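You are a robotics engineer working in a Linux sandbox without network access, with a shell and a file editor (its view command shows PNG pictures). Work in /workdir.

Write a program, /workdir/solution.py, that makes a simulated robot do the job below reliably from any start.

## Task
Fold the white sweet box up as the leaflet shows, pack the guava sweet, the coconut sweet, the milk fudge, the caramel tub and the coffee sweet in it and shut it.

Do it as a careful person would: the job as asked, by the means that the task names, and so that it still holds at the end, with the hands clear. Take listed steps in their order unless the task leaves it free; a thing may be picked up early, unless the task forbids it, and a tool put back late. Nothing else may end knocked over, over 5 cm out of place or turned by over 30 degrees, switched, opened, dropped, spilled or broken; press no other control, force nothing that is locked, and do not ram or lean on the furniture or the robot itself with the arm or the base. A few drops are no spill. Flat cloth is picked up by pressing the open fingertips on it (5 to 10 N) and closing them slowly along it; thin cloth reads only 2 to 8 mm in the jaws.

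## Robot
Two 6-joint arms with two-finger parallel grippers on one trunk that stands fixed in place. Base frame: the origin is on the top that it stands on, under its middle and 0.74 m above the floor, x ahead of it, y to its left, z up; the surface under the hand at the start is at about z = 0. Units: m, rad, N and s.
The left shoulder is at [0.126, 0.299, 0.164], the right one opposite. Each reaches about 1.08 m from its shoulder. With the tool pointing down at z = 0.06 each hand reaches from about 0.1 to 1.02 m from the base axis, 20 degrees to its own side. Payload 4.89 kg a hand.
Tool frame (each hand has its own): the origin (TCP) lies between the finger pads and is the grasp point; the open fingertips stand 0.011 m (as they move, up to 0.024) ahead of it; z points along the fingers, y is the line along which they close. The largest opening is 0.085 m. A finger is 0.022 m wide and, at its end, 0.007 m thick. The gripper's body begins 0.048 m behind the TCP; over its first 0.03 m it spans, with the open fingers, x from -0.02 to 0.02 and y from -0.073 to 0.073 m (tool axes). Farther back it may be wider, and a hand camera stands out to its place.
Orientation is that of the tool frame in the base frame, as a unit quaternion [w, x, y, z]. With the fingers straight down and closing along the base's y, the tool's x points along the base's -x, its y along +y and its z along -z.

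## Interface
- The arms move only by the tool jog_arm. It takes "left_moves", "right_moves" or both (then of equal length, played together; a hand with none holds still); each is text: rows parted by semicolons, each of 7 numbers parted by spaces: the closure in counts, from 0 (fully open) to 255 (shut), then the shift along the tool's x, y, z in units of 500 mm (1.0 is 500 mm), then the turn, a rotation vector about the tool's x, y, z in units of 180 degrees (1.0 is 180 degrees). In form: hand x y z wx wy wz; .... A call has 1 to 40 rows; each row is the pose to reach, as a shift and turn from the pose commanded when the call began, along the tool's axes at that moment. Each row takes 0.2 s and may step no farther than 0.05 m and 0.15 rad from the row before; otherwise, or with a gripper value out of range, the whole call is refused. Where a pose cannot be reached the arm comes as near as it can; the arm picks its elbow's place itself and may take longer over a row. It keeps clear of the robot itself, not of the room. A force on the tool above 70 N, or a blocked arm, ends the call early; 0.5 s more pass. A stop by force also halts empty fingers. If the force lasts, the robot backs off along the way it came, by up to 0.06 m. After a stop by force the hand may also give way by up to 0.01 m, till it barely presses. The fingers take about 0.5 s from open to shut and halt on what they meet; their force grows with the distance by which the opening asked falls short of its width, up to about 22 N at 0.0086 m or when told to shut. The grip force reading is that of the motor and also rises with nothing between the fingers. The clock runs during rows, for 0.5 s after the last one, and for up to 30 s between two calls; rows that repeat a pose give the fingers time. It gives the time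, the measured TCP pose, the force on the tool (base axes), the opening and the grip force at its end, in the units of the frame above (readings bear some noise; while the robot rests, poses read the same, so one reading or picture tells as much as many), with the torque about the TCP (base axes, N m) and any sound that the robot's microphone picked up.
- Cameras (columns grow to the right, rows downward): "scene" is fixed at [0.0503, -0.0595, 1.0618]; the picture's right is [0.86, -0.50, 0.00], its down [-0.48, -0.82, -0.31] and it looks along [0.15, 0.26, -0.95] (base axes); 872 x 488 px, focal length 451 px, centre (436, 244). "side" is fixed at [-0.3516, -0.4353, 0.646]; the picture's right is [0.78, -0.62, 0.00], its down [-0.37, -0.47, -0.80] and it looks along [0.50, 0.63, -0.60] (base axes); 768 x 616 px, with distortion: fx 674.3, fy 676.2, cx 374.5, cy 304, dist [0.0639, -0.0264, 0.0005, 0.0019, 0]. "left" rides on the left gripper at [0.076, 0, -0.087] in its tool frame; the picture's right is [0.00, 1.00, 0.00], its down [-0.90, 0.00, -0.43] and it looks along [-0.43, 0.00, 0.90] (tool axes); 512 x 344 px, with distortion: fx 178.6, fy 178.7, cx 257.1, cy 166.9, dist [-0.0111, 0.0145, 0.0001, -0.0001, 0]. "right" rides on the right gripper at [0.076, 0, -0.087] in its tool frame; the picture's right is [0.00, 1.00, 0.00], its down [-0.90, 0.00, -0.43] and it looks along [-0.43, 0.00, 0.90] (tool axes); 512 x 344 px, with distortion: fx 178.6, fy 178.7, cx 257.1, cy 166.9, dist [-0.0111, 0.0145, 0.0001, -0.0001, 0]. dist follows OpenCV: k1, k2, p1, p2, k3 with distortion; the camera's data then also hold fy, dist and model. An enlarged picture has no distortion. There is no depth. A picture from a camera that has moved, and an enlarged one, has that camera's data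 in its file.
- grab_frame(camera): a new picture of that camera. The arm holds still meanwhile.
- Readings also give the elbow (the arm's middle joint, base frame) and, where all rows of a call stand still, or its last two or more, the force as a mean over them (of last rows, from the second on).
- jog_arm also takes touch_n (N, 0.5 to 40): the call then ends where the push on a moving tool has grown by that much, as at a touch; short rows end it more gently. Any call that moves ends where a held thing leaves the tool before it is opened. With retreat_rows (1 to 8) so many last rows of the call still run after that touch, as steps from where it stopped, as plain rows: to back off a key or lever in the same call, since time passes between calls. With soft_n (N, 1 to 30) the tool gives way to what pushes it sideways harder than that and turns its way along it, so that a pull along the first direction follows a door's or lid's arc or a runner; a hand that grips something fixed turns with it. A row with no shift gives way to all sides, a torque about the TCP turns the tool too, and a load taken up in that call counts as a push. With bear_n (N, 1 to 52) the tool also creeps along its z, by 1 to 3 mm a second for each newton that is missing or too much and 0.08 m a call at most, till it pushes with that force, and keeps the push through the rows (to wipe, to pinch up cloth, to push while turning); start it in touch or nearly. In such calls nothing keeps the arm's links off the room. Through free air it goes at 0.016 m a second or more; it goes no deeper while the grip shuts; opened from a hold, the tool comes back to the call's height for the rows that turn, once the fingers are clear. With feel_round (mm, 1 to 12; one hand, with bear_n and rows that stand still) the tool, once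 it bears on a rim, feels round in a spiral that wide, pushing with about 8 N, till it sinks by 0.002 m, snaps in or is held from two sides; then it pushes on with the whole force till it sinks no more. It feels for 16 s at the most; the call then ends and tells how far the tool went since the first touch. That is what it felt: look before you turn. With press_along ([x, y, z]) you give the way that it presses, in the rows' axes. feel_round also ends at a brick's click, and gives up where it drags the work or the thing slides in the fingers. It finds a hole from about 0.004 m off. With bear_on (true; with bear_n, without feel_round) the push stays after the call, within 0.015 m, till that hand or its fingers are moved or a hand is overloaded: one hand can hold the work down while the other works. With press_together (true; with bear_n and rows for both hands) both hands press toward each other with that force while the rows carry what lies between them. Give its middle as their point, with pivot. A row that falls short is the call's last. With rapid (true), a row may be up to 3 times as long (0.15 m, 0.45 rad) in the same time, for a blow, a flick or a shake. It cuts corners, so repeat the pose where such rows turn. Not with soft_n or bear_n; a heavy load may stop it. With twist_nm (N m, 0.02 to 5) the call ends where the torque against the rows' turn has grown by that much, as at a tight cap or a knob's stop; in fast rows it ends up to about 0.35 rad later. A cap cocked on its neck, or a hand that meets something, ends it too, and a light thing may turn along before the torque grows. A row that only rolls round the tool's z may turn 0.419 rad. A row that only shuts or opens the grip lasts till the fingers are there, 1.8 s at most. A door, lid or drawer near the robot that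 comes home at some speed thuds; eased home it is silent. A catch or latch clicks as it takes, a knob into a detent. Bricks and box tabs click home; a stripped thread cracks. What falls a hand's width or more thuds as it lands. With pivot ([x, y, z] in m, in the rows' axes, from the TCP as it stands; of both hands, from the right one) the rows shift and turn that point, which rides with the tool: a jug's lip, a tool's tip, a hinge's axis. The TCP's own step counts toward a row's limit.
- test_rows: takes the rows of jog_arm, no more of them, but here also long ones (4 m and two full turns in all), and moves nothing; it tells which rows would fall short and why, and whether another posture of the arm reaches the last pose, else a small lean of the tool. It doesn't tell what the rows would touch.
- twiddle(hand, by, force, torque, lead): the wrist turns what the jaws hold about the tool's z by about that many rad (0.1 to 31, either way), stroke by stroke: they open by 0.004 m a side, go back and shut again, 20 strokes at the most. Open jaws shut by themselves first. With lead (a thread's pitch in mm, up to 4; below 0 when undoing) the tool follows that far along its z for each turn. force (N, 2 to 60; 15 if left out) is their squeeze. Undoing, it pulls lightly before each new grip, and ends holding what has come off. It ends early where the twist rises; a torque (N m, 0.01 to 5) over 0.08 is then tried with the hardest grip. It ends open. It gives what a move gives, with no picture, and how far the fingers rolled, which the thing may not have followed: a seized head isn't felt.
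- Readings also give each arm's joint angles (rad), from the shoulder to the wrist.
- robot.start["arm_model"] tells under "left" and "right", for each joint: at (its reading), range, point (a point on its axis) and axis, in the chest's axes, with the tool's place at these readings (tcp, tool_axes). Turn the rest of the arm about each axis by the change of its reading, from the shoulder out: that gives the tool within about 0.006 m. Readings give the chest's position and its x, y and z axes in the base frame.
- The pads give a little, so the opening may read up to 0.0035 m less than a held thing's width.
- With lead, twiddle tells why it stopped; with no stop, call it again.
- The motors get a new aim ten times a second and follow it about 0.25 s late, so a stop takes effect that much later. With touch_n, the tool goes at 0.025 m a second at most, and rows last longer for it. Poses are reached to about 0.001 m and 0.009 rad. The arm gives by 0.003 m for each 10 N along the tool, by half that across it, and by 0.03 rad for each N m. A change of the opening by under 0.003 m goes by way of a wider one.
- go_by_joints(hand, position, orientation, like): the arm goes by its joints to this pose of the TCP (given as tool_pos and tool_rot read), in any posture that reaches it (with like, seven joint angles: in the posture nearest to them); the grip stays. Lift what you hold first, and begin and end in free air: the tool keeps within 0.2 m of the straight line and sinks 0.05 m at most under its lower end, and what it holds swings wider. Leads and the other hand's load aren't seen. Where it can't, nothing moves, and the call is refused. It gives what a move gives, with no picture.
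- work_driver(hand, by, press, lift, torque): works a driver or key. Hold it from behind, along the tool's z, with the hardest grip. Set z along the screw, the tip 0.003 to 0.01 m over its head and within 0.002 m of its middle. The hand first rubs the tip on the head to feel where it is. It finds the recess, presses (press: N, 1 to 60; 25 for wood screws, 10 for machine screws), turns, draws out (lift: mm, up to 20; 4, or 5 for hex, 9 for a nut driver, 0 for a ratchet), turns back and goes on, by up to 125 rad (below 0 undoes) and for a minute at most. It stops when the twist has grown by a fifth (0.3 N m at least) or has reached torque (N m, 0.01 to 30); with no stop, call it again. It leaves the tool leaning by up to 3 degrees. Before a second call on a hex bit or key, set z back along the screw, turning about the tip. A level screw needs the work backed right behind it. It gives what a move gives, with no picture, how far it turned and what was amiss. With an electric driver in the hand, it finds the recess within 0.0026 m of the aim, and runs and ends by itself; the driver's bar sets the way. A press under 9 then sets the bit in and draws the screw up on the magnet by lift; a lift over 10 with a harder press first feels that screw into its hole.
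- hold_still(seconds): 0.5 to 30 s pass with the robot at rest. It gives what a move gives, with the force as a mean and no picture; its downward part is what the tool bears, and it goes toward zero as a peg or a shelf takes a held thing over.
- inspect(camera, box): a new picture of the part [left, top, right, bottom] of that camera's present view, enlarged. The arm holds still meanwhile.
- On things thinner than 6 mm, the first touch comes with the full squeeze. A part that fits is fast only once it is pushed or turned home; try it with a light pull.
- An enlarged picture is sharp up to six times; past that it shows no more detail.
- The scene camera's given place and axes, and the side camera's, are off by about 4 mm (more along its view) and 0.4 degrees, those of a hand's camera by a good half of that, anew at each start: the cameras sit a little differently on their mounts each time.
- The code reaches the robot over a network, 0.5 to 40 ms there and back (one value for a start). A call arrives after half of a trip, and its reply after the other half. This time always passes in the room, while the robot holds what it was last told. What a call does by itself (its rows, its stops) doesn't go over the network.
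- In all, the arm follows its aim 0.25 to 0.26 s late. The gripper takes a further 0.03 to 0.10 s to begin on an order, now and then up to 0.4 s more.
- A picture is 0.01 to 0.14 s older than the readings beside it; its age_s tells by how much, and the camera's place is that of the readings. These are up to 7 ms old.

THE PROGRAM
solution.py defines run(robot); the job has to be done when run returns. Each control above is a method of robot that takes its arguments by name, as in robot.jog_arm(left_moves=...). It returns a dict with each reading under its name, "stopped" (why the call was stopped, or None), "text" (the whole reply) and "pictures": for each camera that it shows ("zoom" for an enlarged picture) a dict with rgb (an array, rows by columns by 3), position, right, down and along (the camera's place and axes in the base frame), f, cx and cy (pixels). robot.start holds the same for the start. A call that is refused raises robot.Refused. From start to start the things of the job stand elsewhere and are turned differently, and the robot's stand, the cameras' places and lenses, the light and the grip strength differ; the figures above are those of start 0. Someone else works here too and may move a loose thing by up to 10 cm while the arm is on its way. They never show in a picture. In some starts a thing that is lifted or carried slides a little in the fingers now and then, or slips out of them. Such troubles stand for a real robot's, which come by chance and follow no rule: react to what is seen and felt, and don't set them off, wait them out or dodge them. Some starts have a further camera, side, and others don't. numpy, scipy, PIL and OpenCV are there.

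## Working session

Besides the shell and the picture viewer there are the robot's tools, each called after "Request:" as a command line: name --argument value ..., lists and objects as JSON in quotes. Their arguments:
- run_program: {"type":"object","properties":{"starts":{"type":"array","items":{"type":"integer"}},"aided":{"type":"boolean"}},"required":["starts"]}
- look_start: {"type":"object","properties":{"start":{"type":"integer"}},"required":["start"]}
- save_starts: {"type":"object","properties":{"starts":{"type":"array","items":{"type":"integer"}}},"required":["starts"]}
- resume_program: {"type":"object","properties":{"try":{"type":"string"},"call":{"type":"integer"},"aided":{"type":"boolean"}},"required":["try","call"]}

Start 0 reads:
time: 0.0
left_tool_pos: [0.4859, 0.4975, 0.2633]
left_tool_rot: [0.0, 0.0, 1.0, 0.0]
left_contact_force: [-0.4, -1.1, -0.4]
left_torque: [-0.02, -0.01, 0.01]
left_grip_width: 0.0852
left_gripper_force: 0.1
left_joint angles: [-0.496, -0.171, 0.0, 1.943, 1.77, 1.571, -0.496]
left_elbow: [-0.001, 0.3782, 0.583]
right_tool_pos: [0.4747, -0.006, 0.2883]
right_tool_rot: [0.0, 0.0, 1.0, 0.0]
right_contact_force: [0.2, 0.1, 0.1]
right_torque: [-0.01, 0.02, -0.01]
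right_grip_width: 0.0851
right_gripper_force: 0.1
right_joint angles: [0.553, 0.194, 0.0, 1.506, 1.7, 1.571, 0.555]
right_elbow: [0.1277, -0.3719, 0.5813]
chest position: [-0.0, -0.0002, 0.1639]
chest axes: [[1.0, -0.0002, 0.0], [0.0002, 1.0, 0.0], [0.0, 0.0, 1.0]]
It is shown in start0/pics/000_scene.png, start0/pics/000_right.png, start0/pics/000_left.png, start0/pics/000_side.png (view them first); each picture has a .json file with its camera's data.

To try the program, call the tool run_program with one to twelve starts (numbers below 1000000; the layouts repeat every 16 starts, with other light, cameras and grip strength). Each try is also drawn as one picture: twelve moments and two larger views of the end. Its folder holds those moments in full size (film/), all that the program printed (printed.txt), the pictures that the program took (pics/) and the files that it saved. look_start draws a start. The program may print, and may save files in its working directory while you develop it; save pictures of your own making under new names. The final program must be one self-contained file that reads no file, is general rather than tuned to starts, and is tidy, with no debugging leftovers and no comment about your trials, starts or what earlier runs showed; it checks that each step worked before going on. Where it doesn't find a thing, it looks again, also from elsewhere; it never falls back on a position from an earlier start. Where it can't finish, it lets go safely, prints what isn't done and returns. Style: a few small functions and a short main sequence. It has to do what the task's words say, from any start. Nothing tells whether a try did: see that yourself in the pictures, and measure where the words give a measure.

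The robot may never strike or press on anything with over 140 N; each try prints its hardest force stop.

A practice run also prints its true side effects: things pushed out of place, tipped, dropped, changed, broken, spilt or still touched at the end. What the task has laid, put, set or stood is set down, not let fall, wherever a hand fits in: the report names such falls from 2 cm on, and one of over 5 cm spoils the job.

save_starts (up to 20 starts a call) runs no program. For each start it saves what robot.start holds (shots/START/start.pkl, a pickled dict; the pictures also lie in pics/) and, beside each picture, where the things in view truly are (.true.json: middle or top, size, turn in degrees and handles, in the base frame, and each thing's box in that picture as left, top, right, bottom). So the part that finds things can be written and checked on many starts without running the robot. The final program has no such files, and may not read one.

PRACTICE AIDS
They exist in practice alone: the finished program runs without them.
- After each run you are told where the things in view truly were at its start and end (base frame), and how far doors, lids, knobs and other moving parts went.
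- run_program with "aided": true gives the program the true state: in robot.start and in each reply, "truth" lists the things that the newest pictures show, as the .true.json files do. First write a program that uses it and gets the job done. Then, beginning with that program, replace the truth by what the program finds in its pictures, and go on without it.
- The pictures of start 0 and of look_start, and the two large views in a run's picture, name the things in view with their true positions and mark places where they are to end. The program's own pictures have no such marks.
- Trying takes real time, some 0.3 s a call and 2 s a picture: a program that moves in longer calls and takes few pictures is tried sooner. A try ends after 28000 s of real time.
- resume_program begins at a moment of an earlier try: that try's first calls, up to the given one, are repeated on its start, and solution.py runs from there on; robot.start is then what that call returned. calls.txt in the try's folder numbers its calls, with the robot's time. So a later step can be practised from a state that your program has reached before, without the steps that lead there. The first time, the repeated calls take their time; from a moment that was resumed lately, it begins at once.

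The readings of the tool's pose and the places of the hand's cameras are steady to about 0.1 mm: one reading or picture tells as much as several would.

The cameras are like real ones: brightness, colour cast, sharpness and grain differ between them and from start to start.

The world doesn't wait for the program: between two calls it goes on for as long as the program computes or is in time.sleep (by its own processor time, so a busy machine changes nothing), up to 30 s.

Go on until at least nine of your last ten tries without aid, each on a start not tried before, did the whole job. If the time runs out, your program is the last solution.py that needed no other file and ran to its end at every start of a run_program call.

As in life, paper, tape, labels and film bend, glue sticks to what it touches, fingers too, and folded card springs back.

```bash
cd /workdir; ls -laR . | head -100; nproc; free -g; python3 -V
```

```text
.:
total 16
drwxr-xr-x  4 agent agent 4096 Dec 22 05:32 .
drwxr-xr-x 22 root  root  4096 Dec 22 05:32 ..
drwxr-xr-x  2 agent agent 4096 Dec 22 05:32 pics
drwxr-xr-x  3 agent agent 4096 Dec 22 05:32 start0

./pics:
total 8
drwxr-xr-x 2 agent agent 4096 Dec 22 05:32 .
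drwxr-xr-x 4 agent agent 4096 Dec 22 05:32 ..

./start0:
total 12
drwxr-xr-x 3 agent agent 4096 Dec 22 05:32 .
drwxr-xr-x 4 agent agent 4096 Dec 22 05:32 ..
drwxr-xr-x 2 agent agent 4096 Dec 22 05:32 pics

./start0/pics:
total 1740
drwxr-xr-x 2 agent agent   4096 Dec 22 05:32 .
drwxr-xr-x 3 agent agent   4096 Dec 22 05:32 ..
-rw-r--r-- 1 agent agent    275 Jan  1  1970 000_left.json
-rw-r--r-- 1 agent agent 244259 Jan  1  1970 000_left.png
-rw-r--r-- 1 agent agent    276 Jan  1  1970 000_right.json
-rw-r--r-- 1 agent agent 231707 Jan  1  1970 000_right.png
-rw-r--r-- 1 agent agent    199 Jan  1  1970 000_scene.json
-rw-r--r-- 1 agent agent 641989 Jan  1  1970 000_scene.png
-rw-r--r-- 1 agent agent    277 Jan  1  1970 000_side.json
-rw-r--r-- 1 agent agent 634494 Jan  1  1970 000_side.png
2
               total        used        free      shared  buff/cache   available
Mem:               3           0           3           0           0           3
Swap:              0           0           0
Python 3.13.15
```

View /workdir/start0/pics/000_scene.png

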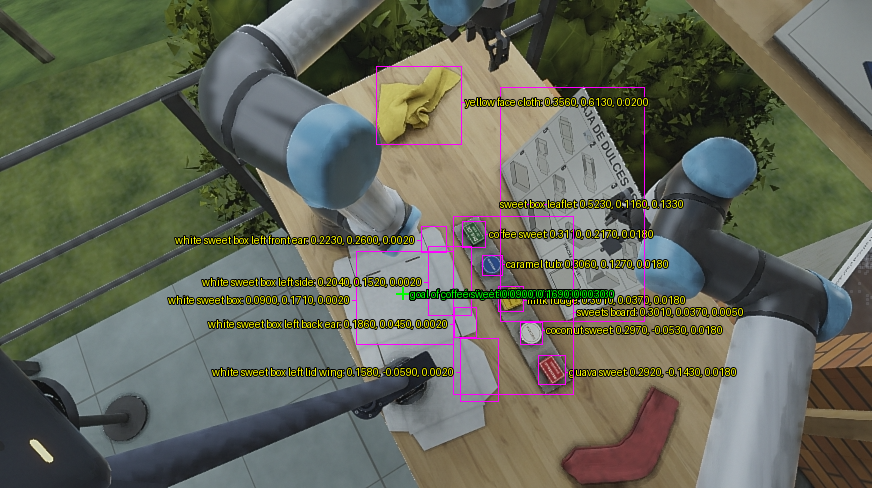

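View /workdir/start0/pics/000_right.png

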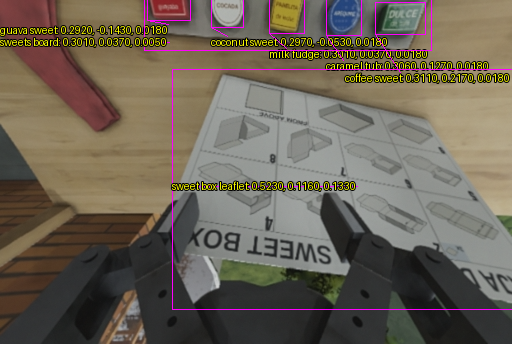

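View /workdir/start0/pics/000_left.png

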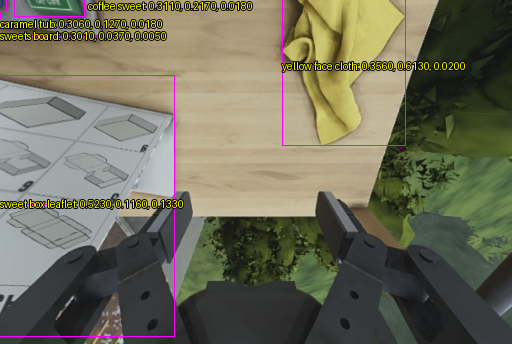

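View /workdir/start0/pics/000_side.png

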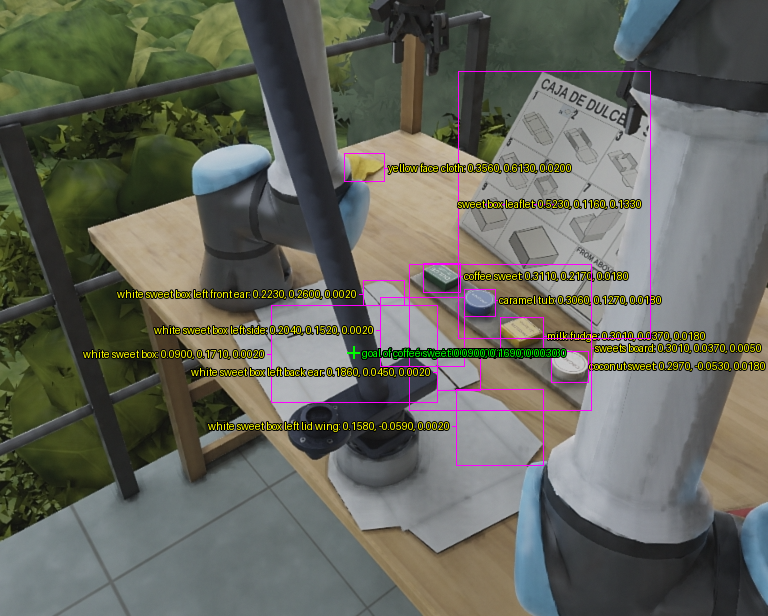

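Request:
save_starts --starts '[0,1,2,3,4,5,6,7,8,9,10,11,12,13,14,15]'

```text
shots/0: start.pkl, pics/000_scene.true.json, pics/000_right.true.json, pics/000_left.true.json, pics/000_side.true.json
shots/1: start.pkl, pics/000_scene.true.json, pics/000_right.true.json, pics/000_left.true.json, pics/000_side.true.json
shots/2: start.pkl, pics/000_scene.true.json, pics/000_right.true.json, pics/000_left.true.json, pics/000_side.true.json
shots/3: start.pkl, pics/000_scene.true.json, pics/000_right.true.json, pics/000_left.true.json, pics/000_side.true.json
shots/4: start.pkl, pics/000_scene.true.json, pics/000_right.true.json, pics/000_left.true.json, pics/000_side.true.json
shots/5: start.pkl, pics/000_scene.true.json, pics/000_right.true.json, pics/000_left.true.json, pics/000_side.true.json
shots/6: start.pkl, pics/000_scene.true.json, pics/000_right.true.json, pics/000_left.true.json, pics/000_side.true.json
shots/7: start.pkl, pics/000_scene.true.json, pics/000_right.true.json, pics/000_left.true.json, pics/000_side.true.json
shots/8: start.pkl, pics/000_scene.true.json, pics/000_right.true.json, pics/000_left.true.json, pics/000_side.true.json
shots/9: start.pkl, pics/000_scene.true.json, pics/000_right.true.json, pics/000_left.true.json, pics/000_side.true.json
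shots/10: start.pkl, pics/000_scene.true.json, pics/000_right.true.json, pics/000_left.true.json, pics/000_side.true.json
shots/11: start.pkl, pics/000_scene.true.json, pics/000_right.true.json, pics/000_left.true.json, pics/000_side.true.json
shots/12: start.pkl, pics/000_scene.true.json, pics/000_right.true.json, pics/000_left.true.json, pics/000_side.true.json
shots/13: start.pkl, pics/000_scene.true.json, pics/000_right.true.json, pics/000_left.true.json, pics/000_side.true.json
shots/14: start.pkl, pics/000_scene.true.json, pics/000_right.true.json, pics/000_left.true.json, pics/000_side.true.json
shots/15: start.pkl, pics/000_scene.true.json, pics/000_right.true.json, pics/000_left.true.json, pics/000_side.true.json
```

```bash
cd /workdir; cat start0/pics/*.json; ls -R shots | head -40
```

```text
{"position": [0.4102, 0.4974, 0.3516], "right": [-0.0001, 1.0, -0.0011], "down": [0.9035, 0.0006, 0.4287], "along": [0.4287, -0.001, -0.9035], "f": 178.6, "cx": 257.1, "cy": 166.9, "fy": 178.7, "dist": [-0.0111, 0.0145, 0.0001, -0.0001, 0], "model": "radial", "age_s": 0.033}{"position": [0.3981, -0.0062, 0.3762], "right": [-0.0003, 1.0, -0.001], "down": [0.9036, 0.0007, 0.4284], "along": [0.4284, -0.0008, -0.9036], "f": 178.6, "cx": 257.1, "cy": 166.9, "fy": 178.7, "dist": [-0.0111, 0.0145, 0.0001, -0.0001, 0], "model": "radial", "age_s": 0.027}{"position": [0.0503, -0.0595, 1.0618], "right": [0.8633, -0.5047, 0.0], "down": [-0.4804, -0.8217, -0.3067], "along": [0.1548, 0.2647, -0.9518], "f": 451.0, "cx": 436.0, "cy": 244.0, "age_s": 0.017}{"position": [-0.3516, -0.4353, 0.646], "right": [0.7821, -0.6232, 0.0], "down": [-0.3711, -0.4658, -0.8033], "along": [0.5006, 0.6283, -0.5956], "f": 674.3, "cx": 374.5, "cy": 304.0, "fy": 676.2, "dist": [0.0639, -0.0264, 0.0005, 0.0019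, 0], "model": "radial", "age_s": 0.045}shots:
0
1
10
11
12
13
14
15
2
3
4
5
6
7
8
9

shots/0:
pics
start.pkl

shots/0/pics:
000_left.json
000_left.png
000_left.true.json
000_right.json
000_right.png
000_right.true.json
000_scene.json
000_scene.png
000_scene.true.json
000_side.json
000_side.png
000_side.true.json

shots/1:
pics
start.pkl
```

```bash
cd /workdir; cat shots/0/pics/000_scene.true.json; echo; python3 -c "
import pickle,pprint
s=pickle.load(open('shots/0/start.pkl','rb'))
for k,v in s.items():
    if k=='pictures':
        for c,p in v.items(): print(c,{kk:(vv if kk!='rgb' else vv.shape) for kk,vv in p.items()})
    else: print(k,':',v)
"
```

```text
{"time_s": 0.0, "things": [{"name": "white sweet box", "centre": [0.09, 0.171, 0.002], "size": [0.183, 0.168, 0.003], "yaw": 170.0, "tilt": 0, "foot_top_z": [0.0, 0.003], "box": [356, 251, 453, 344]}, {"name": "guava sweet", "centre": [0.292, -0.143, 0.018], "size": [0.052, 0.036, 0.018], "yaw": 91.0, "tilt": 0, "foot_top_z": [0.009, 0.027], "box": [538, 355, 565, 384]}, {"name": "white sweet box inside", "top": [0.09, 0.169, 0.003], "size": [0.156, 0.131], "yaw": 170.0}, {"name": "coconut sweet", "centre": [0.297, -0.053, 0.018], "size": [0.048, 0.048, 0.017], "yaw": 87.0, "tilt": 0, "foot_top_z": [0.009, 0.026], "box": [520, 322, 542, 344]}, {"name": "milk fudge", "centre": [0.301, 0.037, 0.018], "size": [0.044, 0.044, 0.017], "yaw": 81.0, "tilt": 0, "foot_top_z": [0.009, 0.026], "box": [498, 286, 523, 311]}, {"name": "caramel tub", "centre": [0.306, 0.127, 0.018], "size": [0.048, 0.048, 0.018], "yaw": 87.0, "tilt": 0, "foot_top_z": [0.009, 0.027], "box": [482, 255, 502, 275]}, {"name": "coffee sweet", "centre": [0.311, 0.217, 0.018], "size": [0.054, 0.034, 0.017], "yaw": 90.0, "tilt": 0, "foot_top_z": [0.009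, 0.026], "box": [462, 221, 485, 247]}, {"name": "sweet box leaflet", "centre": [0.523, 0.116, 0.133], "size": [0.42, 0.193, 0.265], "yaw": -101.0, "tilt": 0, "foot_top_z": [0.0, 0.265], "box": [500, 87, 644, 321]}, {"name": "yellow face cloth", "centre": [0.356, 0.613, 0.02], "corners": [[0.513, 0.664, 0.006], [0.325, 0.723, 0.005], [0.249, 0.547, 0.017], [0.529, 0.632, 0.003]], "top_z": 0.058, "own_corners": [[0.258, 0.627, 0.003], [0.335, 0.555, 0.003], [0.529, 0.632, 0.003], [0.325, 0.723, 0.005]], "lies_open": 0.34, "box": [376, 66, 461, 144]}, {"name": "sweets board", "centre": [0.301, 0.037, 0.005], "size": [0.44, 0.072, 0.009], "yaw": 87.0, "tilt": 0, "foot_top_z": [0.0, 0.009], "box": [453, 216, 573, 394]}, {"name": "white sweet box left back ear", "centre": [0.186, 0.045, 0.002], "handles": [[0.173, 0.026, 0.002]], "moves": "turns", "axis": [-0.99, 0.17, 0.0], "pivot": [0.192, 0.072, 0.002], "now": 0.0, "shut_open": [90.0, 0.0], "box": [454, 307, 476, 337]}, {"name": "white sweet box left side", "centre": [0.204, 0.152, 0.002], "moves": "turns", "axis": [-0.17, -0.99, 0.0], "pivot": [0.18, 0.156, 0.002], "now": 0.0, "shut_open": [90.0, 0.0], "box": [428, 246, 471, 315]}, {"name": "white sweet box left lid wing", "centre": [0.158, -0.059, 0.002], "handles": [[0.17, -0.073, 0.002]], "moves": "turns", "axis": [-0.17, -0.99, 0.0], "pivot": [0.14, -0.053, 0.002], "now": 0.0, "shut_open": [90.0, 0.0], "box": [460, 338, 498, 401]}, {"name": "white sweet box left front ear", "centre": [0.223, 0.26, 0.002], "handles": [[0.217, 0.284, 0.002]], "moves": "turns", "axis": [0.99, -0.17, 0.0], "pivot": [0.218, 0.231, 0.002], "now": -0.0, "shut_open": [90.0, 0.0], "box": [421, 226, 446, 252]}]}
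stopped : None
text : time: 0.0
left_tool_pos: [0.4859, 0.4975, 0.2633]
left_tool_rot: [0.0, 0.0, 1.0, 0.0]
left_contact_force: [-0.4, -1.1, -0.4]
left_torque: [-0.02, -0.01, 0.01]
left_grip_width: 0.0852
left_gripper_force: 0.1
left_joint angles: [-0.496, -0.171, 0.0, 1.943, 1.77, 1.571, -0.496]
left_elbow: [-0.001, 0.3782, 0.583]
right_tool_pos: [0.4747, -0.006, 0.2883]
right_tool_rot: [0.0, 0.0, 1.0, 0.0]
right_contact_force: [0.2, 0.1, 0.1]
right_torque: [-0.01, 0.02, -0.01]
right_grip_width: 0.0851
right_gripper_force: 0.1
right_joint angles: [0.553, 0.194, 0.0, 1.506, 1.7, 1.571, 0.555]
right_elbow: [0.1277, -0.3719, 0.5813]
chest position: [-0.0, -0.0002, 0.1639]
chest axes: [[1.0, -0.0002, 0.0], [0.0002, 1.0, 0.0], [0.0, 0.0, 1.0]]
time : 0.0
left_tool_pos : [0.4859, 0.4975, 0.2633]
left_tool_rot : [0.0, 0.0, 1.0, 0.0]
left_contact_force : [-0.4, -1.1, -0.4]
left_torque : [-0.02, -0.01, 0.01]
left_grip_width : 0.0852
left_gripper_force : 0.1
left_joint angles : [-0.496, -0.171, 0.0, 1.943, 1.77, 1.571, -0.496]
left_elbow : [-0.001, 0.3782, 0.583]
right_tool_pos : [0.4747, -0.006, 0.2883]
right_tool_rot : [0.0, 0.0, 1.0, 0.0]
right_contact_force : [0.2, 0.1, 0.1]
right_torque : [-0.01, 0.02, -0.01]
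right_grip_width : 0.0851
right_gripper_force : 0.1
right_joint angles : [0.553, 0.194, 0.0, 1.506, 1.7, 1.571, 0.555]
right_elbow : [0.1277, -0.3719, 0.5813]
chest position : [-0.0, -0.0002, 0.1639]
chest axes : [[1.0, -0.0002, 0.0], [0.0002, 1.0, 0.0], [0.0, 0.0, 1.0]]
scene {'position': array([ 0.0503, -0.0595,  1.0618]), 'right': array([ 0.8633, -0.5047,  0.    ]), 'down': array([-0.4804, -0.8217, -0.3067]), 'along': array([ 0.1548,  0.2647, -0.9518]), 'f': 451.0, 'cx': 436.0, 'cy': 244.0, 'age_s': 0.017, 'rgb': (488, 872, 3)}
right {'position': array([ 0.3981, -0.0062,  0.3762]), 'right': array([-3.e-04,  1.e+00, -1.e-03]), 'down': array([9.036e-01, 7.000e-04, 4.284e-01]), 'along': array([ 4.284e-01, -8.000e-04, -9.036e-01]), 'f': 178.6, 'cx': 257.1, 'cy': 166.9, 'fy': 178.7, 'dist': array([-0.0111,  0.0145,  0.0001, -0.0001,  0.    ]), 'model': 'radial', 'age_s': 0.027, 'rgb': (344, 512, 3)}
left {'position': array([0.4102, 0.4974, 0.3516]), 'right': array([-1.0e-04,  1.0e+00, -1.1e-03]), 'down': array([9.035e-01, 6.000e-04, 4.287e-01]), 'along': array([ 0.4287, -0.001 , -0.9035]), 'f': 178.6, 'cx': 257.1, 'cy': 166.9, 'fy': 178.7, 'dist': array([-0.0111,  0.0145,  0.0001, -0.0001,  0.    ]), 'model': 'radial', 'age_s': 0.033, 'rgb': (344, 512, 3)}
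side {'position': array([-0.3516, -0.4353,  0.646 ]), 'right': array([ 0.7821, -0.6232,  0.    ]), 'down': array([-0.3711, -0.4658, -0.8033]), 'along': array([ 0.5006,  0.6283, -0.5956]), 'f': 674.3, 'cx': 374.5, 'cy': 304.0, 'fy': 676.2, 'dist': array([ 0.0639, -0.0264,  0.0005,  0.0019,  0.    ]), 'model': 'radial', 'age_s': 0.045, 'rgb': (616, 768, 3)}
arm_model : {'left': {'at': [-0.49498, -0.17157, 0.0, 1.94185, 1.77029, 1.5708, -0.49515], 'range': [[-2.96706, 2.96706], [-1.65806, 1.95477], [0.0, 0.0], [0.03491, 2.86234], [-1.15192, 4.76475], [-2.96706, 2.96706], [-3.05433, 3.05433]], 'point': [[0.06, 0.42, 0.0], [0.1256, 0.2986, 0.0], [0.1256, 0.2986, 0.0], [-0.0005, 0.3794, 0.4188], [0.3376, 0.5619, 0.3411], [0.3979, 0.4501, 0.3411], [0.4859, 0.4976, 0.2411]], 'axis': [[0.0, 0.0, -1.0], [-0.475, 0.88, 0.0], [0.0, 0.0, 0.0], [-0.475, 0.88, 0.0], [0.475, -0.88, 0.0], [0.88, 0.475, 0.0], [-0.0001, 0.0, 1.0]], 'slides': [False, False, False, False, False, False, False], 'tcp': [0.4859, 0.4976, 0.0991], 'tool_axes': [[-1.0, 0.0002, -0.0001], [0.0002, 1.0, 0.0], [0.0001, 0.0, -1.0]]}, 'right': {'at': [0.55414, 0.19391, 0.0, 1.50657, 1.70065, 1.5708, 0.55414], 'range': [[-2.96706, 2.96706], [-1.65806, 1.95477], [0.0, 0.0], [0.03491, 2.86234], [-1.15192, 4.76475], [-2.96706, 2.96706], [-3.05433, 3.05433]], 'point': [[0.06, -0.42, 0.0], [-0.0126, -0.3026, 0.0], [-0.0126, -0.3026, 0.0], [0.126, -0.371, 0.4171], [0.4565, -0.1664, 0.3664], [0.3897, -0.0584, 0.3664], [0.4748, -0.0058, 0.2664]], 'axis': [[0.0, 0.0, 1.0], [-0.5262, 0.8504, 0.0], [0.0, 0.0, 0.0], [-0.5262, 0.8504, 0.0], [0.5262, -0.8504, 0.0], [-0.8504, -0.5262, -0.0003], [0.0002, 0.0001, -1.0]], 'slides': [False, False, False, False, False, False, False], 'tcp': [0.4748, -0.0058, 0.1244], 'tool_axes': [[-1.0, 0.0001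, -0.0002], [0.0001, 1.0, 0.0001], [0.0002, 0.0001, -1.0]]}}
```

```bash
cd /workdir; python3 -c "
from PIL import Image
import os
for part in range(2):
    W=Image.new('RGB',(872*2,488*4))
    for i in range(8):
        im=Image.open(f'shots/{part*8+i}/pics/000_scene.png'); print(im.size, os.path.exists(f'shots/{part*8+i}/pics/000_side.png'))
        W.paste(im,((i%2)*872,(i//2)*488))
    W.save(f'pics/scenes{part}.png')
"
```

```text
(872, 488) True
(872, 488) True
(872, 488) True
(872, 488) True
(872, 488) True
(872, 488) True
(872, 488) True
(872, 488) True
(872, 488) True
(872, 488) True
(872, 488) True
(872, 488) True
(872, 488) True
(872, 488) True
(872, 488) True
(872, 488) True
```

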